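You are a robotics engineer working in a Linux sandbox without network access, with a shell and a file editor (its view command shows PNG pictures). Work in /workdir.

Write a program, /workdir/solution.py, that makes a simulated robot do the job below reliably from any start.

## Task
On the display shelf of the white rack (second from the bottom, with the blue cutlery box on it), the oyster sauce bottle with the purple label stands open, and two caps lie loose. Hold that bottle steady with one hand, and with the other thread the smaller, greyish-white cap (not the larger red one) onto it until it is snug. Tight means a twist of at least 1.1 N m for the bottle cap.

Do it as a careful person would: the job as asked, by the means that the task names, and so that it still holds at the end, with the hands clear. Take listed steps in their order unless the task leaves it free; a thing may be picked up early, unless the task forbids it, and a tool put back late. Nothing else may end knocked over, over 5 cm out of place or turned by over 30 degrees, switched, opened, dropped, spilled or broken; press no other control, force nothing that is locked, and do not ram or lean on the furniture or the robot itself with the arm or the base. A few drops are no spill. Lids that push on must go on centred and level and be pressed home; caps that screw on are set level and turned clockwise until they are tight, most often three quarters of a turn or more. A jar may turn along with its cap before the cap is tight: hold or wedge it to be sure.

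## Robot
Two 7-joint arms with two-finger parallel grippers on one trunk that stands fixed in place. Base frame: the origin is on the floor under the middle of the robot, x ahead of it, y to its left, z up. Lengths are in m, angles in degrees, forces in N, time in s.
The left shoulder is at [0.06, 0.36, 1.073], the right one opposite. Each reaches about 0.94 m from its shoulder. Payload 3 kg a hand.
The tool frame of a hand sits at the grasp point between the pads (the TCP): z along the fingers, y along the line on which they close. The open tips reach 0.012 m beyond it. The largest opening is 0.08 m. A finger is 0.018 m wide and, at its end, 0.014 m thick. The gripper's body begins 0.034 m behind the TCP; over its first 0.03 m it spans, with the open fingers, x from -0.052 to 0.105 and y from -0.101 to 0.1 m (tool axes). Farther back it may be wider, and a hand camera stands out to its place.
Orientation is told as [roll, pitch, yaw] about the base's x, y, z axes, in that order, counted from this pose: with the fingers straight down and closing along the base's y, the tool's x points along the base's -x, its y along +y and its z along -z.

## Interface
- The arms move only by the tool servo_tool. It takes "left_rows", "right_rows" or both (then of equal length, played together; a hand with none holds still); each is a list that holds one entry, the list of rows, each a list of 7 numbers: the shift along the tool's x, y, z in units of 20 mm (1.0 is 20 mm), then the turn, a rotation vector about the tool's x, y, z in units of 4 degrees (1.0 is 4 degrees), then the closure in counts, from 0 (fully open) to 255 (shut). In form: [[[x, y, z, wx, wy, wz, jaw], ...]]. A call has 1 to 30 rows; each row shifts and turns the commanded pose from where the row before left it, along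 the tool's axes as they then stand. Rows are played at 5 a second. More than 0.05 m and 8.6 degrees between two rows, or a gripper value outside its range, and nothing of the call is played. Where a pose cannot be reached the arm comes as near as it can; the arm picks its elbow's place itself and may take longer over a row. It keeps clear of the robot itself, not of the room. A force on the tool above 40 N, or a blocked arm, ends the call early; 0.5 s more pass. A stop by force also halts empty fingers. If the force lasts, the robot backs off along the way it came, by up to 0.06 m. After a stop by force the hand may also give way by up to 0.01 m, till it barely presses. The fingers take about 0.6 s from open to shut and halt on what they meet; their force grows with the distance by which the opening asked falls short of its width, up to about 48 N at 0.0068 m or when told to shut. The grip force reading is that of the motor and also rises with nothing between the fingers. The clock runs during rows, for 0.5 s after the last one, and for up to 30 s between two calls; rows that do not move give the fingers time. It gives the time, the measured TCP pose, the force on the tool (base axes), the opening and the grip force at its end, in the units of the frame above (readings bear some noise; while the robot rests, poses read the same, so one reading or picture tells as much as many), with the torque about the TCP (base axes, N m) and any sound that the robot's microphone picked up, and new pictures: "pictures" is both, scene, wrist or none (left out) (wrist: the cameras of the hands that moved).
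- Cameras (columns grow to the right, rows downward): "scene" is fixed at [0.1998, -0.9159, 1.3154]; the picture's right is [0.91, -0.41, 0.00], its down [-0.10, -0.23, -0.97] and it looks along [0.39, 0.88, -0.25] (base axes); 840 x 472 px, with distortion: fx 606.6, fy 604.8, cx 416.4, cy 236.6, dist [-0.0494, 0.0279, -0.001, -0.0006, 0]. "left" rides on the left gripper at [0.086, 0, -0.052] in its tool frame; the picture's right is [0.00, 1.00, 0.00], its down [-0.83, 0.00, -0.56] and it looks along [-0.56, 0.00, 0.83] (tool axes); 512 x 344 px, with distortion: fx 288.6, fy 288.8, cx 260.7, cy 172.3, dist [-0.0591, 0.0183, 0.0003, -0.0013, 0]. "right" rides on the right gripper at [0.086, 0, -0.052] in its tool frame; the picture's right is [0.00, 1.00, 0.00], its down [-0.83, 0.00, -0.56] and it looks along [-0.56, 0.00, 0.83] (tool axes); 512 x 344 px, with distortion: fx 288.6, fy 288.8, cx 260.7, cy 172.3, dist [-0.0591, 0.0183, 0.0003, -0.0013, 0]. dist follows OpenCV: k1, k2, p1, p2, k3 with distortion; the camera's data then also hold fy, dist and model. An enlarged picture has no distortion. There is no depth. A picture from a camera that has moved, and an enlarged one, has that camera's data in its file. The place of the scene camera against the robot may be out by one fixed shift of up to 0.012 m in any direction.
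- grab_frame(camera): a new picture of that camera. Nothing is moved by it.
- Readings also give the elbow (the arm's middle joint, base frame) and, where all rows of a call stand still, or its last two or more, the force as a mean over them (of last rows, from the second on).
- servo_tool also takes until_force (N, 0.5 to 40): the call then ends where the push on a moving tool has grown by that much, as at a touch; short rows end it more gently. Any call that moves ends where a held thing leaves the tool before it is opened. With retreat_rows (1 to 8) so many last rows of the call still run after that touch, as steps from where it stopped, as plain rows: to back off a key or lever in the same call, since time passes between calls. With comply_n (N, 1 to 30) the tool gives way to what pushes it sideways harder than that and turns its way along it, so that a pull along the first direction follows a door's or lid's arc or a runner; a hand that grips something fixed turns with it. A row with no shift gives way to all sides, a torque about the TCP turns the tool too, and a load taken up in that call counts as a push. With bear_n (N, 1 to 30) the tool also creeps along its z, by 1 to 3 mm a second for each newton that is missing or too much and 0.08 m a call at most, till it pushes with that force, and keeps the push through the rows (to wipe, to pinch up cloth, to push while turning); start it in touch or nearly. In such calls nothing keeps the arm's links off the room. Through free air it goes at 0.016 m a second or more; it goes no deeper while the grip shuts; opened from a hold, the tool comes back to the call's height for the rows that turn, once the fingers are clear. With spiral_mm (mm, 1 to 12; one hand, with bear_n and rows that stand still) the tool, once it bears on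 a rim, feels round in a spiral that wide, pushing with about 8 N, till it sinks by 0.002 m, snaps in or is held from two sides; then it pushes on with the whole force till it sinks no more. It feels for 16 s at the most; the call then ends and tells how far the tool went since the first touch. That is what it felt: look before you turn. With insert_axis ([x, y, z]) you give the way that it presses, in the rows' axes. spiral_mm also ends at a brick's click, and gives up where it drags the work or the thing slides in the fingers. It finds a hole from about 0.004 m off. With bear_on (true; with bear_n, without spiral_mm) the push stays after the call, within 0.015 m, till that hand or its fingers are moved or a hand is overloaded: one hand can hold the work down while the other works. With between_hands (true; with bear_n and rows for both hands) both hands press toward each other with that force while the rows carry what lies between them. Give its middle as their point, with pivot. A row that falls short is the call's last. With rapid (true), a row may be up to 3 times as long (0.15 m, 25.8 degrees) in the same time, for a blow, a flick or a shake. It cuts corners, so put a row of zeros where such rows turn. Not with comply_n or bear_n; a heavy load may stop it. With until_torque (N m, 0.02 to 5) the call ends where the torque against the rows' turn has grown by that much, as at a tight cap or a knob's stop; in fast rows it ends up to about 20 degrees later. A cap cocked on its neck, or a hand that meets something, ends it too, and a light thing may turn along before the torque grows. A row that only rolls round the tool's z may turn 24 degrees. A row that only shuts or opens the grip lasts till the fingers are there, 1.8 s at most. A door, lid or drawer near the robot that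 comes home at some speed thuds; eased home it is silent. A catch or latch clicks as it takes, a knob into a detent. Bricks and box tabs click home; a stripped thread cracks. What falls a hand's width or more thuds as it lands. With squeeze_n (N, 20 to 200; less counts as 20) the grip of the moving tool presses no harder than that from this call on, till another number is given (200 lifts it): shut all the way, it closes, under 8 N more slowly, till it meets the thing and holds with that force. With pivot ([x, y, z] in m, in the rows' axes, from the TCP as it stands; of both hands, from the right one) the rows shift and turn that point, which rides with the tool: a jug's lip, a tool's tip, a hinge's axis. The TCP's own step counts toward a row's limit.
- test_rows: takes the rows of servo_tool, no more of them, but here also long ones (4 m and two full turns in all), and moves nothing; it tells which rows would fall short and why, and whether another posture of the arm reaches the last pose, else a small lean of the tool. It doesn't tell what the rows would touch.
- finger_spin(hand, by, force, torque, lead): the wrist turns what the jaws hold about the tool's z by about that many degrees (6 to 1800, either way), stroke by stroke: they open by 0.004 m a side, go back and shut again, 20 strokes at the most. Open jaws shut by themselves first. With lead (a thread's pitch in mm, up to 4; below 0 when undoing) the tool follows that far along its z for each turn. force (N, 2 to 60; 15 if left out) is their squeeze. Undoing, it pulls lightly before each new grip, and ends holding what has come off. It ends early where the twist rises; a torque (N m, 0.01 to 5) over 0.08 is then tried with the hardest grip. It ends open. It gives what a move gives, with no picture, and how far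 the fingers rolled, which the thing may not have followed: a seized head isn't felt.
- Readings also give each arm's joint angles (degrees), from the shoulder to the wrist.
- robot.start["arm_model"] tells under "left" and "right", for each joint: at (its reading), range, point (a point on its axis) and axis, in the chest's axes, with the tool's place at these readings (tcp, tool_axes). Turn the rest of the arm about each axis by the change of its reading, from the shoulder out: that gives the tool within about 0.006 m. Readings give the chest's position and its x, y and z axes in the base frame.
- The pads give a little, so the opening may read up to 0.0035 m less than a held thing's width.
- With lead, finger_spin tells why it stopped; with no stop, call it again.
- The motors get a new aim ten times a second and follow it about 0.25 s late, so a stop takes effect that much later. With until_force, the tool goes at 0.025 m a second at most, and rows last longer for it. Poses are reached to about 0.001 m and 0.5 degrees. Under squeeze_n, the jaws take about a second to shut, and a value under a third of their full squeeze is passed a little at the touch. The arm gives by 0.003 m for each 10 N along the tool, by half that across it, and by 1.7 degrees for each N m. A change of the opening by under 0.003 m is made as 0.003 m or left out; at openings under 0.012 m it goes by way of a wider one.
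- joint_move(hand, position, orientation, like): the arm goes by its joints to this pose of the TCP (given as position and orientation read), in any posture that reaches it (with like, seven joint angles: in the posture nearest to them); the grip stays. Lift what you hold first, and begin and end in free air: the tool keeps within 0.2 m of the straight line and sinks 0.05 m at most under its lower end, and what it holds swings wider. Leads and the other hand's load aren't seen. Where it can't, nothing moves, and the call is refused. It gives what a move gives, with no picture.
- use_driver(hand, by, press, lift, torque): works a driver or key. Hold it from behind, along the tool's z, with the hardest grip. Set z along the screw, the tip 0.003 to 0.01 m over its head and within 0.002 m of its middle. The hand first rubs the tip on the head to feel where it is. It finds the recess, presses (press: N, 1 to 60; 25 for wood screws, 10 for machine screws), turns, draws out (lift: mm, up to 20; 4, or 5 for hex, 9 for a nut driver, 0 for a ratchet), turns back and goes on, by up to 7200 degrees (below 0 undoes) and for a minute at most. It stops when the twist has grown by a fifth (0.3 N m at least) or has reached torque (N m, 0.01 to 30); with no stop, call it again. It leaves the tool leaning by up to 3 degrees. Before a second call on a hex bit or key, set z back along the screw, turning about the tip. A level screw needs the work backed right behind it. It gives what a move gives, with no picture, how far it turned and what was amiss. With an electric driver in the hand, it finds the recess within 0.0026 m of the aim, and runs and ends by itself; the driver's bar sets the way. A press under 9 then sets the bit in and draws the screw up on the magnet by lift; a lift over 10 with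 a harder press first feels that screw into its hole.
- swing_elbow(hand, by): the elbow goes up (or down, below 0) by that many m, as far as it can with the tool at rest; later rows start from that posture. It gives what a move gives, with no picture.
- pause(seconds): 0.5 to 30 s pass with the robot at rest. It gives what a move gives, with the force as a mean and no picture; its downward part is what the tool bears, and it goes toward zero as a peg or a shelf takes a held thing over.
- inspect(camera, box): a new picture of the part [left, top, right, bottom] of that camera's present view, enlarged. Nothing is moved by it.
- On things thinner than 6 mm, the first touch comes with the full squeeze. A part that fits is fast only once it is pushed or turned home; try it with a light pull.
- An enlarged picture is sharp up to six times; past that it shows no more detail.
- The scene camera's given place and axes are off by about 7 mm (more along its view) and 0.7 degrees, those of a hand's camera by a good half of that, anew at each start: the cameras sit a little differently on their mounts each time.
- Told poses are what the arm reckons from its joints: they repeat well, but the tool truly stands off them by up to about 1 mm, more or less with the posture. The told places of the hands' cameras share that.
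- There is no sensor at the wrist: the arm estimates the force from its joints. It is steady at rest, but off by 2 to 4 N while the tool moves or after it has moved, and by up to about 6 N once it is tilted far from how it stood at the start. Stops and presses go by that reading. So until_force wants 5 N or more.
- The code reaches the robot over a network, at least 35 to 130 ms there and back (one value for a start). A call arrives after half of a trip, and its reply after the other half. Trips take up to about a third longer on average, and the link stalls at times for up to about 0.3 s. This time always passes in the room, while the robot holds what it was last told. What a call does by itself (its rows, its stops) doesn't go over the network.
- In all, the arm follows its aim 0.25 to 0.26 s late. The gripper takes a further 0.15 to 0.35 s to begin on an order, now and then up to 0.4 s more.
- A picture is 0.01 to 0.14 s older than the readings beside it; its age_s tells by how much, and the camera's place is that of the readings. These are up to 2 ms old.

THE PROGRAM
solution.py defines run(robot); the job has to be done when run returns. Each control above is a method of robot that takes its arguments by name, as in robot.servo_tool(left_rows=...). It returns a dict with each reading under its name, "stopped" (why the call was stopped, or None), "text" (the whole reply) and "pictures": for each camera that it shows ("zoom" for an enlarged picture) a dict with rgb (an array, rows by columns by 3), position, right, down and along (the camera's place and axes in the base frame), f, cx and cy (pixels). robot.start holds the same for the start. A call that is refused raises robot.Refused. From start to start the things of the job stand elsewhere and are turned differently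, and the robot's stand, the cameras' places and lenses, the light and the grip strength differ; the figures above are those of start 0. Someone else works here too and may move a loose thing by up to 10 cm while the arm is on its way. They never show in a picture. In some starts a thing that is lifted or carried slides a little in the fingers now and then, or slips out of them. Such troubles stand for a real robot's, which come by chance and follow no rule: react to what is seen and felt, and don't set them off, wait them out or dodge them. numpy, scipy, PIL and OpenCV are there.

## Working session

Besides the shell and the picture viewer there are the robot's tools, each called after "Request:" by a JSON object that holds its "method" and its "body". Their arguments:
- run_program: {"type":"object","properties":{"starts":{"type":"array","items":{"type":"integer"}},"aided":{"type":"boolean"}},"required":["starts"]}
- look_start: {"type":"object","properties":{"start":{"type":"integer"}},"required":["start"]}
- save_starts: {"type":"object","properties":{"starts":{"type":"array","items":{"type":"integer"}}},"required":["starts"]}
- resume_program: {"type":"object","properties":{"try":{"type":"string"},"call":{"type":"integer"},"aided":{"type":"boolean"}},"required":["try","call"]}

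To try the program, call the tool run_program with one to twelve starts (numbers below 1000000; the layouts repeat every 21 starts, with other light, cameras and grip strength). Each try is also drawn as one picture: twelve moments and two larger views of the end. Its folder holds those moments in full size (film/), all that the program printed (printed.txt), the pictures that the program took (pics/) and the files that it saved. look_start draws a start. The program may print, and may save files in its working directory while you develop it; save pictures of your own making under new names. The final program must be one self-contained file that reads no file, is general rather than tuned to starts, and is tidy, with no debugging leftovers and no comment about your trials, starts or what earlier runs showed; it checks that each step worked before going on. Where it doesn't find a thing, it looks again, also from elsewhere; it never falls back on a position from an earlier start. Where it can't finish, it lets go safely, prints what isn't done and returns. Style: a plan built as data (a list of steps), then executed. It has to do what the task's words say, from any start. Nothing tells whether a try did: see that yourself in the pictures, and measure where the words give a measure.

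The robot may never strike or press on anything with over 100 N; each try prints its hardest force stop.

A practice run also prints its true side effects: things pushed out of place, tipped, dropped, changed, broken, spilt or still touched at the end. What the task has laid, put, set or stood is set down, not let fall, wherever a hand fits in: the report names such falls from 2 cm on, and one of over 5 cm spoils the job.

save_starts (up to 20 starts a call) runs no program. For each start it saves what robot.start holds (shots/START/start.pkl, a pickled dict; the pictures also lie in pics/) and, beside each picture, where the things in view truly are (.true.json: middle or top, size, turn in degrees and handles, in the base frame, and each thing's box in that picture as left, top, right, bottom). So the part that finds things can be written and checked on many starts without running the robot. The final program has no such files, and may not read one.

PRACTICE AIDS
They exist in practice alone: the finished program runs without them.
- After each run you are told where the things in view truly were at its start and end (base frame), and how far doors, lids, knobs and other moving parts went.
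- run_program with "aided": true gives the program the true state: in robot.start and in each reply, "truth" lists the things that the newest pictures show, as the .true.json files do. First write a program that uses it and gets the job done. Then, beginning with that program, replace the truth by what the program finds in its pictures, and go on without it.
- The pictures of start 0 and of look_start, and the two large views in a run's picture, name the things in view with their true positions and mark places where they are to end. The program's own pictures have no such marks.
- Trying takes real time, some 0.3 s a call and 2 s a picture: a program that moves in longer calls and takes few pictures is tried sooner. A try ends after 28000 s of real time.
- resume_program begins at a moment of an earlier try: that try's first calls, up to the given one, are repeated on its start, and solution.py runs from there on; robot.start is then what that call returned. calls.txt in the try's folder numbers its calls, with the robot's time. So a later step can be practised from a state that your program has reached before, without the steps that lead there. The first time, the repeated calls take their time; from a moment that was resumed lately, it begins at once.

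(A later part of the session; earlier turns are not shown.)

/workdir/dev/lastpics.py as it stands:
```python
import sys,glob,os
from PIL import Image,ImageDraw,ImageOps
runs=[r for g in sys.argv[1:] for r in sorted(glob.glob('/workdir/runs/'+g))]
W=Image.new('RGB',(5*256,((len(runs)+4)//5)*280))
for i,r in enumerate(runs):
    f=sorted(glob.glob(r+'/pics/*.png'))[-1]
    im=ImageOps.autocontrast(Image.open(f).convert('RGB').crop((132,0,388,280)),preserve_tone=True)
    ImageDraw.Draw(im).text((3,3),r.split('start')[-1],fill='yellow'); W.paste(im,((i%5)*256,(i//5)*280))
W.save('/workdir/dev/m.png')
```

```bash
cd /workdir && sed -n 1,420p solution.py
```

```text
"""Screws the small grey cap onto the open oyster sauce bottle on the display shelf.

The shelf above leaves no room for an upright hand over the bottle. So one hand (the
worker) brings the bottle out by its neck and gives it to the other (the holder), which
holds it steady while the worker fetches the cap and screws it on. Then the worker takes
the bottle back and stands it where it stood.
"""
from types import SimpleNamespace

import cv2
import numpy as np
from scipy import ndimage, optimize
from scipy.spatial.transform import Rotation

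# ---------------------------------------------------------------- sizes (m)
SHELF_Z = 0.800          # top of the display shelf
CEILING_Z = 1.186        # lower edge of the next shelf
BAY_WIDTH = 1.12         # between the front posts
BAY_DEPTH = 0.49
BOTTLE_RADIUS, BOTTLE_HEIGHT = 0.027, 0.181
NECK_GRIP = 0.166        # heights on the bottle at which the hands take it
BODY_GRIP = 0.060
CAP_RADIUS, CAP_HEIGHT = 0.019, 0.014
PAD_AHEAD = 0.003        # the middle of the pads lies this far beyond the TCP
NECK_DEPTH = 0.001       # the neck is taken deep in the fingers, this far behind the TCP
FULL_GAP = 0.08

X, Y, UP = np.eye(3)
OTHER = {"left": "right", "right": "left"}


class Trouble(Exception):
    """A step did not work and cannot be made good."""


# ---------------------------------------------------------------- poses
def turn(axis, degrees):
    """Rotation matrices about x, y or z (axis 0, 1 or 2) for an array of angles."""
    angle = np.radians(degrees)
    i, j = (axis + 1) % 3, (axis + 2) % 3
    out = np.zeros(np.shape(angle) + (3, 3))
    out[..., axis, axis] = 1
    out[..., i, i] = out[..., j, j] = np.cos(angle)
    out[..., j, i] = np.sin(angle)
    out[..., i, j] = -out[..., j, i]
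    return out


def apply(rot, vec):
    return (rot @ np.asarray(vec, float)[..., None])[..., 0]


def transposed(rot):
    return np.swapaxes(rot, -1, -2)


def unit(vec):
    return vec / np.linalg.norm(vec, axis=-1, keepdims=True)


def wrap(degrees):
    return (degrees + 180) % 360 - 180


def rotvec(rot):
    return Rotation.from_matrix(rot.reshape(-1, 3, 3)).as_rotvec().reshape(rot.shape[:-1])


def from_rotvec(vec):
    return Rotation.from_rotvec(vec.reshape(-1, 3)).as_matrix().reshape(vec.shape + (3,))


def heading_of(yaw):
    return turn(2, yaw)[..., 0]


def bearing(vec):
    return np.degrees(np.arctan2(vec[..., 1], vec[..., 0]))


def aimed(yaw, dip):
    """Tool axes with the fingers pointing along yaw and dip degrees down, camera on top."""
    return turn(2, yaw) @ turn(1, dip) @ np.array([[0.0, 0, 1], [0, -1, 0], [1, 0, 0]])


FINGERS_DOWN = np.diag([-1.0, 1, -1])


def axes_of(orientation):
    roll, pitch, yaw = orientation
    return turn(2, yaw) @ turn(1, pitch) @ turn(0, roll) @ FINGERS_DOWN


def orientation_of(axes):
    rot = axes @ FINGERS_DOWN
    yaw = bearing(rot[:, 0]) if np.hypot(rot[0, 0], rot[1, 0]) > 1e-6 else 0.0
    rest = turn(2, -yaw) @ rot
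    roll, pitch = np.degrees([np.arctan2(-rest[1, 2], rest[1, 1]), np.arctan2(-rest[2, 0], rest[0, 0])])
    return [float(roll), float(pitch), float(yaw)]


def sweep(poses, step=0.02, swing=5.0):
    """Poses (place, axes) in small steps along straight legs; the first pose is left out."""
    out = []
    for (p0, r0), (p1, r1) in zip(poses, poses[1:]):
        spin = rotvec(transposed(r0) @ r1)
        size = max(np.linalg.norm(p1 - p0, axis=-1).max() / step,
                   np.degrees(np.linalg.norm(spin, axis=-1).max()) / swing)
        count = max(1, int(np.ceil(size)))
        out += [(p0 + (p1 - p0) * t, r0 @ from_rotvec(spin * t)) for t in np.arange(1, count + 1) / count]
    return out


# ---------------------------------------------------------------- the arms
UPPER_ARM = np.array([0.0825, 0, 0.316])
FOREARM = np.array([-0.0825, 0, 0.384])
WRIST_OFFSET, HAND_LENGTH = 0.088, 0.207
STRAIGHT_ELBOW = np.degrees(np.arctan(0.0825 / 0.316) + np.arctan(0.0825 / 0.384))
LEVERS = np.array([1, 1, 1, 0.3, 0.3, 0.3])      # weighs the tool's turns against its shifts
SHUNNED = np.array([17.2] * 6 + [0])             # how far the servo tries to keep each joint from its stops
SHUN_RATES = np.array([1, 1, 1, 0.25, 1, 0.5, 0])   # how hard it tries

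# Balls that cover the right arm, as link, x, y, z, radius. The left arm is its mirror image.
BALLS = np.array(
    [(1, 0, 0, 0, .07), (1, 0, .07, 0, .062), (1, 0, 0, .08, .062), (1, 0, 0, .16, .06),
     (2, -.0825, 0, -.09, .06), (2, -.04, .03, -.04, .06), (2, 0, .06, 0, .06),
     (3, 0, 0, 0, .058), (3, 0, -.06, 0, .06), (3, -.065, -.025, .04, .06), (3, -.0825, 0, .1, .06),
     (4, 0, 0, -.22, .06), (4, 0, .04, -.17, .05), (4, 0, .075, -.12, .038), (4, 0, .085, -.07, .042),
     (4, 0, .08, 0, .054), (4, 0, .03, 0, .054),
     (5, 0, 0, 0, .056), (5, -.045, 0, -.01, .05), (5, -.088, 0, -.04, .052), (5, -.088, 0, .02, .048),
     (6, 0, 0, -.135, .048), (6, 0, -.066, -.125, .028), (6, 0, .065, -.115, .022),
     (6, .098, 0, -.069, .026), (6, .06, 0, -.09, .014), (6, -.036, 0, -.056, .021)]
    + [(6, 0, y, z, .026) for y in np.linspace(-.079, .079, 6) for z in (-.058, -.08)]
    + [(6, 0, y, z, .012) for z in (-.018, 0) for y in (-.05, .05)])
BALL_LINK, BALL_RADIUS = BALLS[:, 0].astype(int), BALLS[:, 4]
HAND_SLACK = np.where(BALL_LINK == 6, 0.008, 0.0)   # the hand's way is known better than the arm's
TIP_RISE = np.outer(np.arange(len(BALLS)) >= len(BALLS) - 2, 0.018 * UP)   # the fingertips may come down to the shelf


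class Arm:
    """Kinematics of one arm. Postures are arrays of seven joint readings in degrees."""

    def __init__(self, hand, start):
        model = start["arm_model"][hand]
        self.hand = hand
        self.mirror = 1 if hand == "right" else -1
        self.shoulder = np.array(start["chest position"]) + model["point"][0]
        self.low, self.high = np.array(model["range"]).T

    def links(self, q):
        """Origins and axes of the seven links; the last is the tool."""
        q = np.asarray(q, float)
        rots = []
        for k in range(7):
            joint = turn(1, q[..., k]) if k % 2 else turn(2, self.mirror * q[..., k])
            rots.append(rots[-1] @ joint if rots else joint)
        elbow = self.shoulder + rots[2] @ UPPER_ARM
        wrist = elbow + rots[3] @ FOREARM
        tcp = wrist - WRIST_OFFSET * rots[5][..., 0] + HAND_LENGTH * rots[6][..., 2]
        shoulder = np.broadcast_to(self.shoulder, elbow.shape)
        return np.stack([shoulder, shoulder, elbow, elbow, wrist, wrist, tcp], -2), np.stack(rots, -3)

    def tool(self, q):
        origins, rots = self.links(q)
        return origins[..., 6, :], rots[..., 6, :, :]

    def balls(self, q):
        origins, rots = self.links(q)
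        return origins[..., BALL_LINK, :] + apply(rots[..., BALL_LINK, :, :], BALLS[:, 1:4] * [1, self.mirror, 1])

    def postures(self, places, axes, spacing=10.0):
        """All postures for these tool poses, and for each the number of its pose."""
        last = np.arange(self.low[6] + 4, self.high[6], spacing)
        which = np.repeat(np.arange(len(places)), len(last))
        q7 = np.tile(last, len(places))
        r6 = axes[which] @ turn(2, -self.mirror * q7)
        wrist = places[which] - HAND_LENGTH * r6[..., 2] + WRIST_OFFSET * r6[..., 0]
        back = apply(transposed(r6), self.shoulder - wrist)
        a, b = np.linalg.norm(UPPER_ARM), np.linalg.norm(FOREARM)
        found = []
        with np.errstate(invalid="ignore"):
            q4 = STRAIGHT_ELBOW + np.degrees(np.arccos(((back ** 2).sum(-1) - a * a - b * b) / (2 * a * b)))
            seen = -(turn(1, -q4) @ UPPER_ARM + FOREARM)
            spread = np.arccos(seen[:, 2] / np.hypot(back[:, 0], back[:, 2]))
            for wrist_side in (1, -1):
                q6 = wrap(np.degrees(np.arctan2(-back[:, 0], back[:, 2]) + wrist_side * spread) - 90) + 90
                q5 = wrap(np.where(seen[:, 0] < 0, 180, 0) - bearing(apply(turn(1, q6), back)))
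                r3 = r6 @ turn(1, -q6) @ turn(2, -q5) @ turn(1, -q4)
                for side in (1, -1):
                    q1 = bearing(side * r3[:, :, 2])
                    q2 = side * np.degrees(np.arccos(r3[:, 2, 2]))
                    q3 = bearing(side * r3[:, 2, :] * [-1, 1, 1])
                    m = self.mirror
                    found.append(np.stack([m * q1, q2, m * q3, q4, m * q5, q6, q7], -1))
        q, which = np.concatenate(found), np.tile(which, 4)
        good = ((q > self.low) & (q < self.high)).all(-1)
        return q[good], which[good]

    def rates(self, q):
        """The tool's pose, and how it shifts and turns with each joint."""
        origins, rots = self.links(q)
        tcp = origins[..., 6, :]
        pins = np.stack([rots[..., k, :, 1] if k % 2 else self.mirror * rots[..., k, :, 2] for k in range(7)], -2)
        levers = tcp[..., None, :] - origins[..., [0, 0, 0, 3, 4, 4, 6], :]
        return tcp, rots[..., 6, :, :], np.concatenate([np.cross(pins, levers), pins], -1)

    def self_motion(self, q):
        """The change of the joints, of length one, that leaves the tool at rest."""
        return np.linalg.svd(self.rates(q)[2])[0][..., -1]

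    def follow(self, q, poses):
        """The postures that the servo goes through along these poses, and how sure that is (1 is sure).

        The servo moves the joints as little as it can, but swings the elbow to keep them off their stops.
        Near a singular posture it may take either of two branches.
        """
        q = np.array(q, float)
        trail, sure = [q], 9.0
        for place, axes in poses:
            q = q + SHUN_RATES * (np.clip(q, self.low + SHUNNED, self.high - SHUNNED) - q)
            for _ in range(3):
                tcp, now, rates = self.rates(q)
                error = np.concatenate([place - tcp, rotvec(axes @ transposed(now))], -1)
                square = transposed(rates) @ rates + 1e-5 * np.eye(6)
                q = q + np.clip(np.degrees(rates @ np.linalg.solve(square, error[..., None]))[..., 0], -30, 30)
            weakest = np.sqrt(np.linalg.eigvalsh(square * LEVERS * LEVERS[:, None])[..., 0])
            sure = np.minimum(sure, np.where(np.linalg.norm(error, axis=-1) < 0.002, weakest / 0.02 - 1, -1))
            trail.append(q)
        return np.stack(trail, -2), sure

    def leeway(self, q):
        """By how many degrees postures are clear of where the arm swings its elbow of itself."""
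        return (np.minimum(q - self.low, self.high - q) - SHUNNED).min(-1)

    def ease(self, q):
        """How far postures are from joint stops and full stretch: 1 is ample, 0 is at the limit."""
        stops = np.minimum(q - self.low, self.high - q).min(-1)
        return np.minimum.reduce([(stops - 2.5) / 7, (stops + 3) / 18, (q[..., 3] - STRAIGHT_ELBOW) / 22])


# ---------------------------------------------------------------- the room
# Upright stacks of balls, as height and radius.
BOTTLE_BALLS = np.array([(.027, .03), (.06, .029), (.09, .028), (.12, .024), (.145, .021), (.168, .02)])
SHOULDER_BALLS = np.array([(0, .11), (-.12, .07), (-.24, .09)])   # the servo keeps the hands out of these
AMPLE = 0.04             # clearance that counts as ample
LEAST = 0.2              # lowest score of a way that may be taken


def corner_distance(a, b):
    """Signed distance from the region where both a and b are below zero."""
    return np.hypot(np.maximum(a, 0), np.maximum(b, 0)) + np.minimum(np.maximum(a, b), 0)


def bottle_balls(foot):
    return np.asarray(foot)[..., None, :] + BOTTLE_BALLS[:, :1] * UP, BOTTLE_BALLS[:, 1]


def joined(*groups):
    return np.concatenate([g[0] for g in groups]), np.concatenate([g[1] for g in groups])


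def apart(centres, radii, group):
    """Clearance between balls (any leading axes) and one group of balls."""
    others, sizes = group
    square = (centres ** 2).sum(-1)[..., None] + (others ** 2).sum(-1) - 2 * centres @ others.T
    return ((np.sqrt(np.maximum(square, 0)) - sizes).min(-1) - radii).min(-1)


class Rack:
    """The rack's frame: u runs into the shelf, v to the left from the inside of the left post."""

    CELL = 0.01
    GRID_LOW = np.array([-0.1, -BAY_WIDTH, SHELF_Z])
    GRID_SHAPE = (60, 112, 39)

    def __init__(self, yaw, front, left):
        self.yaw = yaw
        self.axes = turn(2, yaw)
        self.origin = self.axes @ [front, left, 0]
        self.clutter = np.ones(self.GRID_SHAPE)     # distance from the other things on the shelf
        self.passage = np.ones(self.GRID_SHAPE[:2])   # room round a bottle that is carried low

    def local(self, points):
        return (points - self.origin) @ self.axes

    def world(self, points):
        return np.asarray(points, float) @ self.axes.T + self.origin

    def cells(self):
        return self.GRID_LOW + (np.stack(np.indices(self.GRID_SHAPE), -1) + 0.5) * self.CELL

    def fill(self, taken, cap):
        spots = self.cells()[:, :, 0]
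        from_cap = np.linalg.norm((spots - self.local(cap))[..., :2], axis=-1) - CAP_RADIUS
        taken = taken & (from_cap > 0.014)[..., None]
        self.clutter = (ndimage.distance_transform_edt(~taken) - 0.5) * self.CELL
        self.passage = np.minimum.reduce([self.clutter.min(-1), from_cap, -spots[..., 1]]) - BOTTLE_RADIUS

    def sample(self, field, points):
        index = (self.local(points) - self.GRID_LOW) / self.CELL - 0.5
        return ndimage.map_coordinates(field, np.moveaxis(index, -1, 0)[:field.ndim], order=1, mode="nearest")

    def from_clutter(self, points):
        return self.sample(self.clutter, points)

    def way_out(self):
        """For each place on the shelf, how far the bottle has to go to leave it."""
        cost = self.CELL * np.where(self.passage > 0.018, 1, np.where(self.passage > 0.008, 2, 12))
        goal = self.cells()[:, :, 0, 0] < OVER_EDGE - 0.03
        left = np.where(goal, 0, 9.0)
        for _ in range(sum(left.shape)):
            straight = ndimage.minimum_filter(left, footprint=[[0, 1, 0], [1, 0, 1], [0, 1, 0]]) + cost
            left = np.minimum.reduce([left, straight, ndimage.minimum_filter(left, 3) + 1.41 * cost])
        return left

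    def from_frame(self, points):
        """Distance from the rack, taken as a wall with one open bay, and from the robot's stand."""
        u, v, z = np.moveaxis(self.local(points), -1, 0)
        inside = np.minimum.reduce([z - SHELF_Z, CEILING_Z - z, -v, v + BAY_WIDTH])
        x, y = points[..., 0], points[..., 1]
        return np.minimum.reduce([corner_distance(-u, inside), BAY_DEPTH - u,
                                  corner_distance(x - 0.21, z - 0.74), corner_distance(x + 0.04, np.abs(y) - 0.13)])


# ---------------------------------------------------------------- choosing the ways
STAND_OFF = 0.10         # a hand starts its straight run at the bottle from this far
OVER_EDGE = -0.04
LIFT = 0.015             # the bottle is carried just over the shelf
HOVER = 0.062            # height of the TCP over the mouth while the hand looks at it
CAP_GRIP_Z = SHELF_Z + 0.0145
BATCH = 500              # postures are scored so many at a time
POSTURE_DOUBT = 5.0      # degrees by which the arm's own choice of posture may differ from the plan
SPARE = np.array([18, 45, 18, 18, 18, 25, 18])   # how far a winding route keeps from each joint's stops


def neck_pose(foot, axes):
    return foot + NECK_GRIP * UP + NECK_DEPTH * axes[..., 2], axes


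def cap_pose(cap, axes):
    return (cap - PAD_AHEAD * axes[..., 2]) * [1, 1, 0] + CAP_GRIP_Z * UP, axes


def backed(pose, by):
    """The pose drawn back level, against the way that its fingers point."""
    place, axes = pose
    return place - by * unit(axes[..., 2] * [1, 1, 0]), axes


def raised(pose, by):
    return pose[0] + np.asarray(by)[..., None] * UP, pose[1]


def best_few(scores, count, kinds=None, each=2):
    """The numbers of the best usable entries, only a few of each kind."""
    chosen, used = [], {}
    for i in np.argsort(-scores):
        if scores[i] < LEAST or len(chosen) == count:
            break
        kind = i if kinds is None else kinds[i]
        if used.get(kind, 0) < each:
            used[kind] = used.get(kind, 0) + 1
            chosen.append(i)
    return np.array(chosen, int)


def grid(*values):
    return [g.ravel() for g in np.meshgrid(*values, indexing="ij")]


class Planner:
    """Finds postures and ways that keep clear of the rack, the things on it and the other arm."""

    def __init__(self, arms, rack):
        self.arms, self.rack = arms, rack
        self.trunk = joined(*[(arm.shoulder + SHOULDER_BALLS[:, :1] * UP, SHOULDER_BALLS[:, 1]) for arm in arms.values()])
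        self.rng = np.random.default_rng(0)

    def body(self, hand, q):
        return self.arms[hand].balls(q), BALL_RADIUS

    def score(self, hand, q, avoid=None):
        """Scores of postures: 1 and more is ample room all round, 0 is touching or at a stop."""
        arm, q = self.arms[hand], np.asarray(q)
        if q[..., 0].size > 2 * BATCH:
            batches = np.array_split(q.reshape(-1, 7), q[..., 0].size // BATCH)
            return np.concatenate([self.score(hand, batch, avoid) for batch in batches]).reshape(q.shape[:-1])
        centres = arm.balls(q)
        room = np.minimum(self.rack.from_frame(centres + TIP_RISE), self.rack.from_clutter(centres))
        room = (room + HAND_SLACK - BALL_RADIUS)[..., 4:].min(-1)
        if avoid is not None:
            room = np.minimum(room, apart(centres, BALL_RADIUS, avoid))
        room = np.minimum(room, apart(centres[..., 15:, :], BALL_RADIUS[15:], self.trunk))
        return np.minimum(room / AMPLE, arm.ease(q))

    def play(self, hand, q, rows, avoid=None):
        """Follows small steps from postures q; gives the postures on the way and the way's score."""
        trail, sure = self.arms[hand].follow(q, rows)
        scores = np.minimum(self.score(hand, trail[..., 1:, :], avoid), 1.5)
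        haste = np.abs(np.diff(trail, axis=-2)).max((-1, -2))
        worst = np.minimum.reduce([scores.min(-1), (24 - haste) / 12, sure])
        return trail, np.minimum(worst, 1) + 0.1 * scores.mean(-1)

    def run(self, hand, q, poses, avoid=None):
        return self.play(hand, q, sweep(poses), avoid)

    def rehearse(self, hand, postures, ways, avoid=None):
        """The scores of ways with any numbers of poses, each begun a little off its posture to either side.

        With the upper arm upright, the first and third joints stand in for each other and may be far off.
        """
        rows = [sweep(poses) for poses in ways]
        rows = zip(*[steps + steps[-1:] * (max(map(len, rows)) - len(steps)) for steps in rows])
        rows = [[np.array(part) for part in zip(*row)] for row in rows]
        postures = np.array(postures)
        off = np.interp(np.abs(postures[:, 1:2]), (2, 6), (40, POSTURE_DOUBT)) * self.arms[hand].self_motion(postures)
        return self.play(hand, np.array([postures - off, postures + off]), rows, avoid)[1].min(0)

    def reversible(self, hand, ways, avoid=None):
        """Those of the ways that the arm can also go backward, with the worse of the two scores."""
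```

```bash
cd /workdir && python3 dev/lastpics.py '071_*'; sed -n 420,900p solution.py
```

```text
        """Those of the ways that the arm can also go backward, with the worse of the two scores."""
        if ways:
            back = self.rehearse(hand, [w.trail[-1] for w in ways], [w.poses[::-1] for w in ways], avoid)
            for way, score in zip(ways, back):
                way.score = min(way.score, score)
        return sorted((way for way in ways if way.score > LEAST), key=lambda way: -way.score)

    def elbow_swing(self, hand, q, poses, avoid):
        """How far to raise the elbow before the tool goes on from the first of the poses, and that way's score."""
        arm = self.arms[hand]
        swings, motion = np.array([0, -6, 6, -12, 12, -20, 20]), arm.self_motion(q)
        rise = np.diff(arm.links([q, q + motion])[0][:, 2, 2])[0]
        swings = swings[(swings == 0) | (np.abs(swings * rise) > 0.005)]
        scores = self.run(hand, q + swings[:, None] * motion, poses[:1] + poses, avoid)[1]
        best = (np.minimum(scores, 0.4) - 0.005 * np.abs(swings)).argmax()
        return swings[best] * rise, scores[best]

    def options(self, hand, pose, count, avoid=None, spacing=10.0, each=2):
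        """The best postures for a row of poses, and the number of the pose of each."""
        q, which = self.arms[hand].postures(*pose, spacing)
        front = np.abs(q[:, 0]) < 115
        q, which = q[front], which[front]
        if len(q):
            keep = best_few(np.minimum(self.score(hand, q, avoid), 1.2) - 0.0005 * np.abs(q[:, 2]), count, which, each)
            q, which = q[keep], which[keep]
        return q, which

    def station(self, hand, q, spot, dip, avoid):
        """A short route from posture q to a good one for looking into the bay from about this spot, or None."""
        back, aside, lean = grid([0, 0.04, 0.08], [0, -0.04, 0.04, -0.08, 0.08, -0.14, 0.14], [0, -6, 6])
        places = spot + np.column_stack([-back, aside, 0 * back]) @ self.rack.axes.T
        axes = aimed(self.rack.yaw - 25 * (places @ self.rack.axes[:, 1]), dip + lean) @ turn(2, 180)
        options, which = self.arms[hand].postures(places, axes)
        if not len(options):
            return None
        scores = self.score(hand, options, avoid)
        cost = (2 * back + 2 * np.abs(aside) + 0.01 * np.abs(lean))[which] + 0.0015 * np.abs(options - q).sum(-1)
        cost += 0.002 * np.abs(options[:, 2]) + 0.03 * np.maximum(-self.arms[hand].leeway(options), 0)
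        merit = np.where(scores > 0.6, 3 + np.minimum(scores, 1) - cost, 0)
        routes = (self.route(hand, q, options[i], avoid, winding=False) for i in best_few(merit, 8, which))
        return next((route for route in routes if route), None)

    def extend(self, hand, ways, feet, yaws, count, to_go=0.0):
        """Adds one leg to each way of carrying the bottle and keeps the best."""
        starts = np.array([w.poses[-1][0] for w in ways]), np.array([w.poses[-1][1] for w in ways])
        ends = neck_pose(feet, aimed(yaws, np.array([w.dip for w in ways])))
        trail, scores = self.run(hand, [w.trail[-1] for w in ways], [starts, ends])
        passed = np.array([w.foot for w in ways])[:, None]
        passed = passed + (feet[:, None] - passed) * np.linspace(0, 1, 16)[1:, None]
        gone = np.linalg.norm((passed - ways[0].home)[..., :2], axis=-1)
        cramped = max(0, 0.02 - self.rack.sample(self.rack.passage, ways[0].home[None])[0])
        room = self.rack.sample(self.rack.passage, passed) + cramped * np.maximum(0, 1 - gone / 0.08)
        room = np.where(self.rack.local(passed)[..., 0] < OVER_EDGE, 1, room)
        scores = np.minimum.reduce([scores, room.min(-1) / 0.025, [w.score for w in ways]])
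        rank = 2 + np.minimum(scores, 0.9) + 0.15 * np.minimum(self.score(hand, trail[:, -1]), 1.5) - 1.5 * to_go
        keep = best_few(np.where(scores > LEAST, rank, 0), count, [w.kind for w in ways])
        return self.reversible(hand, [SimpleNamespace(**{
            **vars(ways[i]), "score": scores[i], "foot": feet[i], "yaw": yaws[i],
            "poses": ways[i].poses + [(ends[0][i], ends[1][i])],
            "trail": np.concatenate([ways[i].trail, trail[i, 1:]])}) for i in keep])

    def exits(self, hand, foot):
        """Ways to take the standing bottle by its neck and bring it upright over the shelf's edge."""
        arm, rack, rng = self.arms[hand], self.rack, self.rng
        yaw, dip = grid(bearing(foot - arm.shoulder) + np.arange(-36, 61, 6) * arm.mirror, [0, 10, 20, 30, 40])
        pose = neck_pose(foot, aimed(yaw, dip))
        q, which = self.options(hand, pose, 260, spacing=6.0)
        ways = [SimpleNamespace(score=1.2, home=foot, foot=foot, yaw=yaw[n], dip=dip[n], kind=i,
                                poses=[(pose[0][n], pose[1][n])], trail=q[i][None]) for i, n in enumerate(which)]
        for back in (0, 0.045):
            if ways:
                yaws = np.array([w.yaw for w in ways])
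                ways = self.extend(hand, ways, foot + LIFT * UP - back * heading_of(yaws), yaws, 200)
        to_go = rack.way_out()
        out = []
        for _ in range(10):
            out += [w for w in ways if rack.local(w.foot)[0] < OVER_EDGE]
            ways = [w for w in ways if rack.local(w.foot)[0] >= OVER_EDGE]
            if not ways:
                break
            ways = ways * (600 // len(ways))
            now = np.array([w.foot for w in ways])
            legs = heading_of(rng.uniform(0, 360, (len(now), 6))) * rng.uniform(0.05, 0.17, (len(now), 6, 1))
            tries = now[:, None] + legs
            left = rack.sample(to_go, tries)
            feet = tries[np.arange(len(now)), left.argmin(-1)]
            swing = np.linalg.norm(feet - now, axis=-1) * rng.uniform(-40, 300, len(now))
            ways = self.extend(hand, ways, feet, np.array([w.yaw for w in ways]) + arm.mirror * swing, 80,
                               left.min(-1))
        return sorted(out, key=lambda w: -min(w.score, 0.9) + 0.03 * len(w.poses))[:80]

    def carries(self, hand, exits, bench):
        """These ways, carried on till the bottle's foot is at the point bench, with the ways to and from them."""
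        arm = self.arms[hand]
        n, swing = grid(np.arange(len(exits)), np.arange(-50, 71, 20))
        yaws = bearing(bench - arm.shoulder) + arm.mirror * swing
        ways = self.extend(hand, [exits[i] for i in n], np.tile(bench, (len(n), 1)), yaws, 40)
        if not ways:
            return []
        end = np.array([w.poses[-1][0] for w in ways]), np.array([w.poses[-1][1] for w in ways])
        trail, scores = self.run(hand, [w.trail[-1] for w in ways], [end, backed(end, STAND_OFF)])
        for way, away, score in zip(ways, trail, scores):
            way.away, way.score = away, min(way.score, score)
        ways = sorted(ways, key=lambda w: -w.score)[:10]
        for way in ways:
            way.entry = self.retreat(hand, way.trail[0], way.poses[0], way.poses[3:])
        trips = [w.entry.poses[::-1] + w.poses + [backed(w.poses[-1], STAND_OFF)] for w in ways]
        scores = self.rehearse(hand, [w.entry.trail[-1] for w in ways] + [w.away[-1] for w in ways],
                               trips + [trip[::-1] for trip in trips])
        for way, score in zip(ways, scores.reshape(2, -1).min(0)):
            way.score = min(way.score, way.entry.score, score)
        return ways

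    def retreat(self, hand, q, grip, known):
        """The best way for the open hand from the standing bottle's neck to outside the rack.

        It goes straight back, or joins a known way out.
        """
        clear = backed(grip, STAND_OFF)
        first, near = self.run(hand, q, [grip, clear])
        depth = (self.rack.local(clear[0])[0] + 0.08) / np.cos(np.radians(bearing(grip[1][:, 2]) - self.rack.yaw))
        known = [pose for pose in known if (pose[0] - clear[0]) @ grip[1][:, 2] < 0.03]
        ways = []
        for poses in [[backed(clear, np.clip(depth, 0.04, 0.6))]] + [known[k:] for k in range(len(known))]:
            trail, score = self.run(hand, first[-1], [clear] + poses, bottle_balls(grip[0] * [1, 1, 0] + SHELF_Z * UP))
            ways.append(SimpleNamespace(score=min(score, near, 0.9), poses=[clear] + poses, trail=trail))
        return max(ways, key=lambda way: way.score - 0.03 * len(way.poses))

    def holds(self, hand, bench):
        """Ways for a level hand between the bottle's body at the bench and a place to wait, best first."""
        arm = self.arms[hand]
        yaw = bearing(bench - arm.shoulder) + arm.mirror * np.arange(10, 91, 10)
        axes = aimed(yaw, 0 * yaw) @ turn(2, 180)
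        place = bench + BODY_GRIP * UP - PAD_AHEAD * axes[..., 2]
        q, which = self.options(hand, (place, axes), 18)
        if not len(q):
            return []
        poses = [(place[which], axes[which]), backed((place[which], axes[which]), STAND_OFF)]
        trail, scores = self.run(hand, q, poses)
        ways = [SimpleNamespace(score=scores[i], poses=[(p[i], r[i]) for p, r in poses], trail=trail[i])
                for i in best_few(scores, 10, which)]
        return self.reversible(hand, ways)[:6]

    def screwing(self, hand, bench, avoid):
        """Postures for an upright hand over the mouth, with room to turn all round; best first."""
        yaw = np.arange(0, 360, 30.0)
        place = np.tile(bench + (BOTTLE_HEIGHT + HOVER) * UP, (len(yaw), 1))
        axes = aimed(yaw, 90 + 0 * yaw)
        q, which = self.options(hand, (place, axes), 24, avoid)
        if not len(q):
            return []
        trail, scores = self.run(hand, q, [(place[which], axes[which]), (place[which] - HOVER * UP, axes[which])], avoid)
        spun = np.repeat(trail[:, -1:], 12, 1)
        spun[..., 6] = np.linspace(-180, 90, 12)
        scores = np.minimum(scores, self.score(hand, spun, avoid).min(-1))
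        merit = np.minimum(scores, 1) * (1 - 0.002 * np.abs(q[:, 2]) - 0.001 * np.abs(q[:, 6] + 45))
        return [SimpleNamespace(score=scores[i], q=q[i]) for i in best_few(merit, 4)]

    def cap_ways(self, hand, cap, dips, avoid=None, quarters=(0,)):
        """Ways from the cap to outside the rack, best first; the hand may turn by quarters over the cap."""
        arm = self.arms[hand]
        toward = bearing(cap - arm.shoulder)
        yaw, dip = grid(toward + (np.arange(0, 360, 24) if min(dips) == 90 else np.arange(-40, 41, 10)), dips)
        place, axes = cap_pose(cap, aimed(yaw, dip))
        q, which = self.options(hand, (place, axes), 60, avoid, each=4)
        if not len(q):
            return []
        n, out_yaw, quarter = grid(np.arange(len(q)), [0, -20, 20, -40, 40], quarters)
        grip = place[which[n]], axes[which[n]]
        over = raised(grip, 0.035)
        way = heading_of(out_yaw + self.rack.yaw)
        outside = over[0] - way * ((self.rack.local(cap)[0] + 0.13) / (way @ self.rack.axes[:, 0]))[:, None], over[1]
        poses = [grip, over, outside, raised(outside, 0.08)]
        trail, scores = self.run(hand, q[n], poses, avoid)
        if any(quarters):
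            scores = np.minimum(scores, self.run(hand, q[n], [grip, (grip[0], grip[1] @ turn(2, quarter))], avoid)[1])
        scores = scores - 0.004 * (90 - dip[which[n]]) - 0.001 * np.abs(out_yaw)
        ways = [SimpleNamespace(score=scores[i], poses=[(p[i], r[i]) for p, r in poses], trail=trail[i], quarter=quarter[i])
                for i in best_few(scores, 12, n)]
        return self.reversible(hand, ways, avoid)[:4]

    def any_cap_ways(self, hand, cap, avoid=None):
        """Ways that centre the cap between the fingers; failing those, ways that can bring it nearer."""
        centring = self.cap_ways(hand, cap, [90], avoid, (-90, 90))
        if centring and centring[0].score > 0.4:
            return centring
        plain = self.cap_ways(hand, cap, [90], avoid) + self.cap_ways(hand, cap, [80, 70, 62], avoid)
        return sorted(plain, key=lambda way: -way.score)

    def cap_move(self, hand, q, grip, avoid):
        """The best place near the shelf's edge to which the held cap can go, to be centred there."""
        here = self.rack.local(grip[0])
        best, best_score = None, LEAST
        for u, v in zip(*grid([0.035, 0.07], here[1] + np.arange(-0.12, 0.13, 0.04))):
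            spot = self.rack.world([u, v, SHELF_Z])
            there = cap_pose(spot, grip[1])
            room = self.rack.from_clutter(np.linspace(grip[0], there[0], 12)).min() - CAP_RADIUS
            score = min(room / 0.03, self.run(hand, q, [grip, raised(grip, 0.02), raised(there, 0.02), there], avoid)[1])
            if score > best_score:
                score = min(score, max([way.score for way in self.cap_ways(hand, spot, [90], avoid, (-90, 90))], default=0))
            if score > best_score:
                best, best_score = spot, score
        return best

    def benches(self, holder):
        """Places in the air before the rack where the bottle's foot might be held."""
        x, y, z = grid(np.arange(0.30, 0.66, 0.05), np.arange(-0.3, 0.31, 0.1), [0.84, 0.92])
        points = np.stack([x, y, z], -1)
        u = self.rack.local(points)[:, 0]
        reach = [np.linalg.norm((points - self.arms[h].shoulder)[:, :2], axis=-1) for h in (holder, OTHER[holder])]
        cost = np.abs(u + 0.2) + np.abs(reach[0] - 0.55) + np.abs(reach[1] - 0.6) + 0.3 * (z - SHELF_Z)
        return [points[i] for i in np.argsort(cost) if u[i] < -0.125]

    def teamwork(self, foot, cap, best=None):
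        """Chooses the worker, the bench and the ways there, unless the best choice so far is as good."""
        workers = []
        for hand in self.arms:
            caps = self.any_cap_ways(hand, cap)
            exits = self.exits(hand, foot) if caps else []
            if exits:
                ease = min(max(w.score for w in exits), caps[0].score, 1.0)
                workers.append((ease + 0.2 * (caps[0].quarter != 0), hand, exits, ease))
        for _, hand, exits, ease in sorted(workers, key=lambda w: -w[0]):
            for tried, bench in enumerate(self.benches(OTHER[hand])[:30]):
                if best and best.score > min(0.75 - 0.015 * tried, 0.85 * ease):
                    break
                team = self.team_at(hand, exits, cap, bench, best.score if best else LEAST)
                best = team or best
        return best

    def team_at(self, worker, exits, cap, bench, to_beat):
        holder = OTHER[worker]
        holds = [h for h in self.holds(holder, bench) if h.score > to_beat]
        carries = [c for c in self.carries(worker, exits, bench) if c.score > to_beat] if holds else []
        pairs = []
        for carry in carries:
            feet = np.array([place for place, _ in sweep(carry.poses)]) - NECK_GRIP * UP
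            moving = self.body(worker, np.concatenate([carry.trail, carry.entry.trail]))
            for hold in holds:
                waiting, holding = self.body(holder, hold.trail[-1]), self.body(holder, hold.trail[0])
                room = min(apart(*moving, waiting).min(), apart(*bottle_balls(feet), waiting).min(),
                           apart(*self.body(holder, hold.trail), self.body(worker, carry.trail[-1])).min(),
                           apart(*self.body(worker, carry.away), holding).min())
                pairs.append((min(hold.score, carry.score, room / AMPLE), hold, carry))
        tried, best = [], None
        for score, hold, carry in sorted(pairs, key=lambda p: -p[0]):
            if score <= to_beat or len(tried) == 3 or any(hold is h for h in tried):
                continue
            tried.append(hold)
            holding = self.body(holder, hold.trail[0])
            screws = [screw for screw in self.screwing(worker, bench, holding) if screw.score > to_beat]
            caps = self.any_cap_ways(worker, cap, joined(holding, bottle_balls(bench))) if screws else []
            if caps and caps[0].score > to_beat:
                to_beat = min(score, screws[0].score, caps[0].score)
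                best = SimpleNamespace(score=to_beat, worker=worker, holder=holder, bench=bench, hold=hold, carry=carry)
        return best

    def route(self, hand, start, goal, avoid, winding=True):
        """Postures from start to goal with straight, clear legs in joint space between them, or None."""
        arm = self.arms[hand]
        ends = np.array([start, goal])

        def rated(q):
            return np.array([self.score(hand, q, avoid), 0.75 + arm.leeway(q) / 12])

        def clear(a, b):
            q = np.linspace(a, b, int(np.abs(b - a).max() / 4) + 2)
            need = np.minimum((at_ends[:, None] + np.abs(q[:, None] - ends).max(-1) / 80).min(-1), 0.75)
            return (rated(q) >= need).all()

        at_ends = rated(ends) - 0.1
        if self.score(hand, goal, avoid) < 0.1:
            return None
        if clear(start, goal):
            return [start, goal]
        vias = start + (goal - start) * self.rng.random((900, 7)) + self.rng.normal(0, np.linspace(5, 40, 900), (7, 900)).T
        vias = vias[rated(vias).min(0) > 0.9]
        lengths = np.linalg.norm(arm.balls(vias)[:, None] - arm.balls(ends), axis=-1).mean(-1).sum(-1)
        for via in vias[np.argsort(lengths + 0.01 * np.maximum(np.abs(vias[:, 1]) - 45, 0))[:250]]:
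            if clear(start, via) and clear(via, goal):
                return [start, via, goal]
        path = self.winding_route(arm, start, goal, clear) if winding else None
        return path and self.drawn_taut(path, clear)

    def winding_route(self, arm, start, goal, clear):
        """Grows trees of clear legs from both ends till they meet."""
        trees = [[[start]], [[goal]]]
        for attempt in range(4000):
            mine, theirs = trees[attempt % 2], trees[1 - attempt % 2]
            spare = np.maximum(SPARE - attempt / 40, 18)
            aim = start + (goal - start) * self.rng.random(7) + self.rng.normal(0, 15 + attempt / 30, 7)
            aim = np.clip(aim, arm.low + spare, arm.high - spare)
            near = min(mine, key=lambda branch: np.abs(branch[-1] - aim).sum())
            new = near[-1] + (aim - near[-1]) * 40 / max(40, np.abs(aim - near[-1]).max())
            if clear(near[-1], new):
                mine.append(near + [new])
                meet = min(theirs, key=lambda branch: np.abs(branch[-1] - new).sum())
                if clear(new, meet[-1]):
                    return (mine[-1] + meet[::-1])[::-1 if attempt % 2 else 1]
        return None

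    def drawn_taut(self, path, clear):
        """The path with its corners cut and its needless postures left out."""
        for _ in range(300):
            cut = np.sort(self.rng.uniform(0, len(path) - 1, 2))
            first, last = cut.astype(int)
            ends = [path[k] + share * (path[k + 1] - path[k]) for k, share in zip((first, last), cut % 1)]
            if first < last and clear(*ends):
                path = path[:first + 1] + ends + path[last + 1:]
        short = path[:1]
        while len(path) > 1:
            path = path[next(k for k in range(len(path) - 1, 0, -1) if k == 1 or clear(path[0], path[k])):]
            short.append(path[0])
        return short


# ---------------------------------------------------------------- seeing
PAD_CORNER = np.array([0.0115, 0.048, -0.007])   # where an open finger's dark pad meets its white body
PAD_LENGTH = 0.014
TAG_HEIGHTS = (0.77, 1.217)    # heights at which the beams carry green price tags
POST_WIDTH = 0.04
CONE_HEIGHTS, CONE_RADII = (0.089, 0.155), (0.0273, 0.0165)   # the bottle's purple collar
MOUTH_RADIUS = 0.0157
CAP_TOP = 0.184                # height of the capped bottle
TALLEST = 0.27                 # nothing on the shelf is taken to be taller
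CAP_TINT = 0.056               # how much more lilac the cap is than the shelf
FAINT = 0.15                   # the match that will do for a bottle whose place is about known


def blurred(image, sigma):
    return cv2.GaussianBlur(image, (0, 0), sigma)


def mean_seen(values, axis=-1, least=0.5):
    """The mean of the values that are not NaN; NaN where fewer than that share is left."""
    seen = np.isfinite(values)
    count = seen.sum(axis)
    total = np.where(seen, values, 0).sum(axis)
    return np.where(count >= max(1, least * values.shape[axis]), total / np.maximum(count, 1), np.nan)


def climb(score, guess, reach, rounds, count=9):
    """Searches ever finer grids round guess for the best score; gives that place and its score."""
    best, reach = np.array(guess, float), np.array(reach, float)
    for _ in range(rounds):
        tries = best + np.stack(grid(*[np.linspace(-r, r, count) for r in reach]), -1)
        scores = np.nan_to_num(score(tries), nan=-1e9)
        best, reach, count = tries[scores.argmax()], reach * 2.6 / (count - 1), 7
    return best, scores.max()


class View:
    """One picture, its camera and the colour measures taken from it."""

    def __init__(self, picture, shift=(0, 0, 0), fingers=True):
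        self.axes = np.stack([picture[k] for k in ("right", "down", "along")], -1)
        self.place = np.array(picture["position"]) + self.axes @ shift
        self.focus = np.array([picture["f"], picture.get("fy", picture["f"])])
        self.centre = np.array([picture["cx"], picture["cy"]])
        self.dist = np.array(picture.get("dist", np.zeros(5)), float)
        red, green, blue = np.moveaxis(blurred(picture["rgb"].astype(np.float32), 0.8), -1, 0)
        self.all_pixels = np.stack(np.indices(red.shape)[::-1], -1)
        across, down = np.moveaxis((self.all_pixels - self.centre) / self.focus, -1, 0)
        self.hidden = fingers & (down > 0.24) & (np.abs(across) > 0.3) & (np.abs(across) < 0.45 + 1.1 * down)
        light = (red + green + blue) / 3 + 12
        self.light = np.log(light)
        self.redder, self.bluer = (red - green) / light, (blue - green) / light
        self.lilac = 0.9 * self.bluer + 0.35 * self.redder
        self.purple = np.clip(np.minimum(self.redder, self.bluer) - 0.03, 0, 0.17) / 0.17
        self.glassy = 1.4 - 1.4 * blue / (ndimage.maximum_filter(blue, 21) + 6)   # brown glass passes no blue
        self.tagged = ((green > 0.9 * red) & (green > 1.1 * blue) & (green > 45)
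                       & (green - np.minimum(red, blue) > 0.33 * light))

    def pixels(self, points):
        x, y, z = np.moveaxis((points - self.place) @ self.axes, -1, 0)
        z = np.where(z > np.maximum(0.02, 0.6 * np.hypot(x, y)), z, np.nan)
        x, y = x / z, y / z
        k1, k2, p1, p2, _ = self.dist
        r2 = x * x + y * y
        bulge = 1 + k1 * r2 + k2 * r2 * r2
        return self.centre + self.focus * np.stack([x * bulge + 2 * p1 * x * y + p2 * (r2 + 2 * x * x),
                                                    y * bulge + 2 * p2 * x * y + p1 * (r2 + 2 * y * y)], -1)

    def rays(self, pixels):
        flat = (np.asarray(pixels, float) - self.centre) / self.focus
        flat = cv2.undistortPoints(flat.reshape(-1, 1, 2), np.eye(3), self.dist)[:, 0]
        return np.column_stack([flat, np.ones(len(flat))]) @ self.axes.T

    def at(self, image, pixels):
        column, row = np.moveaxis(np.nan_to_num(pixels, nan=-9), -1, 0)
        return ndimage.map_coordinates(image, [row, column], order=1, cval=np.nan)

    def shows(self, points):
        return np.isfinite(self.sample(self.light, points)).all()

    def hide(self, centres, radii):
        """Marks what lies behind these balls as unseen."""
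        offsets = centres - self.place
        touching = np.sqrt(np.maximum((offsets ** 2).sum(-1) - (radii + 0.015) ** 2, 0))
        self.hidden |= (unit(self.rays(self.all_pixels)) @ offsets.T > touching).any(-1).reshape(self.hidden.shape)

    def sample(self, image, points):
        """The image's values at these points of the room; NaN outside it and where the robot hides them."""
        return self.at(np.where(self.hidden, np.nan, image), self.pixels(points))


def mount_shift(picture, pose):
    """How far a hand's camera sits off its told place, in its own axes, judged by the open fingers."""
    view = View(picture)
    edges = ([(t * UP, Y) for t in np.linspace(0.002, PAD_LENGTH - 0.002, 12)]
             + [(-t * X, Y) for t in np.linspace(0.002, 0.012, 10)]
             + [(PAD_LENGTH * UP + t * Y, -np.sign(t) * UP) for t in (-0.003, -0.002, -0.001, 0.001, 0.0015, 0.002)])
    points, lighter = np.array([np.array([PAD_CORNER + p, way]) * [1, side, 1]
                                for p, way in edges for side in (1, -1)]).swapaxes(0, 1) @ pose[1].T

    def contrast(tries, width):
        moved = pose[0] + points - (tries @ view.axes.T)[:, None]
        light, dark = [view.at(view.light, view.pixels(moved + w * lighter)) for w in (width, -width)]
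        return np.nan_to_num(np.minimum(light - dark, 1.0), nan=0.4).mean(-1)

    shift, _ = climb(lambda tries: contrast(tries, 0.0015), [0, 0, 0], [0.01, 0.01, 0.017], 2, 21)
    shift, score = climb(lambda tries: contrast(tries, 0.0004), shift, [0.0015, 0.004, 0.004], 4, 13)
    return shift if score > 0.3 else np.zeros(3)


def find_yaw(views):
    """The way that the rack's depth runs, from the long level edges of its shelves."""
    x, y = np.meshgrid(np.arange(0.1, 1.3, 0.003), np.arange(-1.0, 1.0, 0.003), indexing="ij")
    yaws = np.arange(-75, 75, 0.25)
    votes = np.zeros(len(yaws))
    for view in views:
        slope = np.stack(np.gradient(view.sample(view.light, np.stack([x, y, SHELF_Z + 0 * x], -1))), -1)
        steep = np.nan_to_num(np.linalg.norm(slope, axis=-1)) > 0.03
        places, ways = np.column_stack([x[steep], y[steep]]), unit(slope[steep])
        lined = [(np.bincount((places @ normal / 0.003 + 600).astype(int), (ways @ normal) ** 5) ** 2).sum()
                 for normal in heading_of(yaws)[:, :2]]
        lined = ndimage.gaussian_filter1d(np.array(lined, float), 1.5)
        votes += lined / (lined.max() + 1)
    return yaws[votes.argmax()]


def find_front(views, yaw):
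    """The distance of the rack's front, from the green and yellow price tags on its beams."""
    fronts = np.arange(0.25, 1.2, 0.002)[:, None]
    votes = np.zeros(len(fronts))
    for view in views:
        patches, _ = ndimage.label(ndimage.maximum_filter(view.tagged, 7))
        cut = np.concatenate([patches[0], patches[-1], patches[:, 0], patches[:, -1]])
        pixels = np.argwhere(view.tagged & ~np.isin(patches, cut))[:, ::-1]
        if len(pixels) > 20:
            rays = view.rays(pixels[::len(pixels) // 400 + 1])
            gap, ahead = fronts - heading_of(yaw) @ view.place, rays @ heading_of(yaw)
            length = np.hypot(ahead, rays[:, 2])
            for z in TAG_HEIGHTS:
                miss = (gap * rays[:, 2] - (z - view.place[2]) * ahead) / length
                near = np.exp(-(miss / (0.008 + 0.016 * ahead / length)) ** 2)
                votes += np.where((gap > 0.05) & (ahead > 0), near, 0).mean(-1)
    return fronts[votes.argmax(), 0] if votes.max() > 0.6 else None


def find_left_post(views, yaw, front):
    """How far to the left the bay ends, from the slots in the two front posts."""
    z, v = np.meshgrid(np.arange(0.6, 1.3, 0.0025), np.arange(-1.4, 1.4, 0.0025), indexing="ij")
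    spots = np.stack([front + 0 * v, v, z], -1) @ turn(2, yaw).T
    slotted = 0
    for view in views:
        face = view.sample(view.light, spots)
        plain = np.nan_to_num(face).astype(np.float32)
        slots = np.minimum(*[cv2.morphologyEx(plain, cv2.MORPH_BLACKHAT, np.ones(size)) for size in ((17, 1), (1, 5))])
        slots = np.where(np.isfinite(face), np.minimum(slots, 0.15), np.nan)
        slots = mean_seen(slots.reshape(-1, 20, slots.shape[1]), 1, 0.9)
        seen = np.isfinite(slots)
        slots = np.where(seen, ndimage.uniform_filter1d(np.nan_to_num(slots), 12), 9)
        lower = np.take_along_axis(np.sort(slots, 0), seen.sum(0)[None] // 4, 0)[0]
        slotted = slotted + np.where(seen.sum(0) >= 3, lower - 0.01, 0)   # a plain column counts against a post
    both = slotted + np.interp(v[0] - BAY_WIDTH - POST_WIDTH, v[0], slotted)
    middle = v[0] - (BAY_WIDTH + POST_WIDTH) / 2
    both = np.where(np.abs(middle) < 0.6, both, 0)
    return v[0, both.argmax()] - POST_WIDTH / 2 if both.max() > 0.025 else None
```

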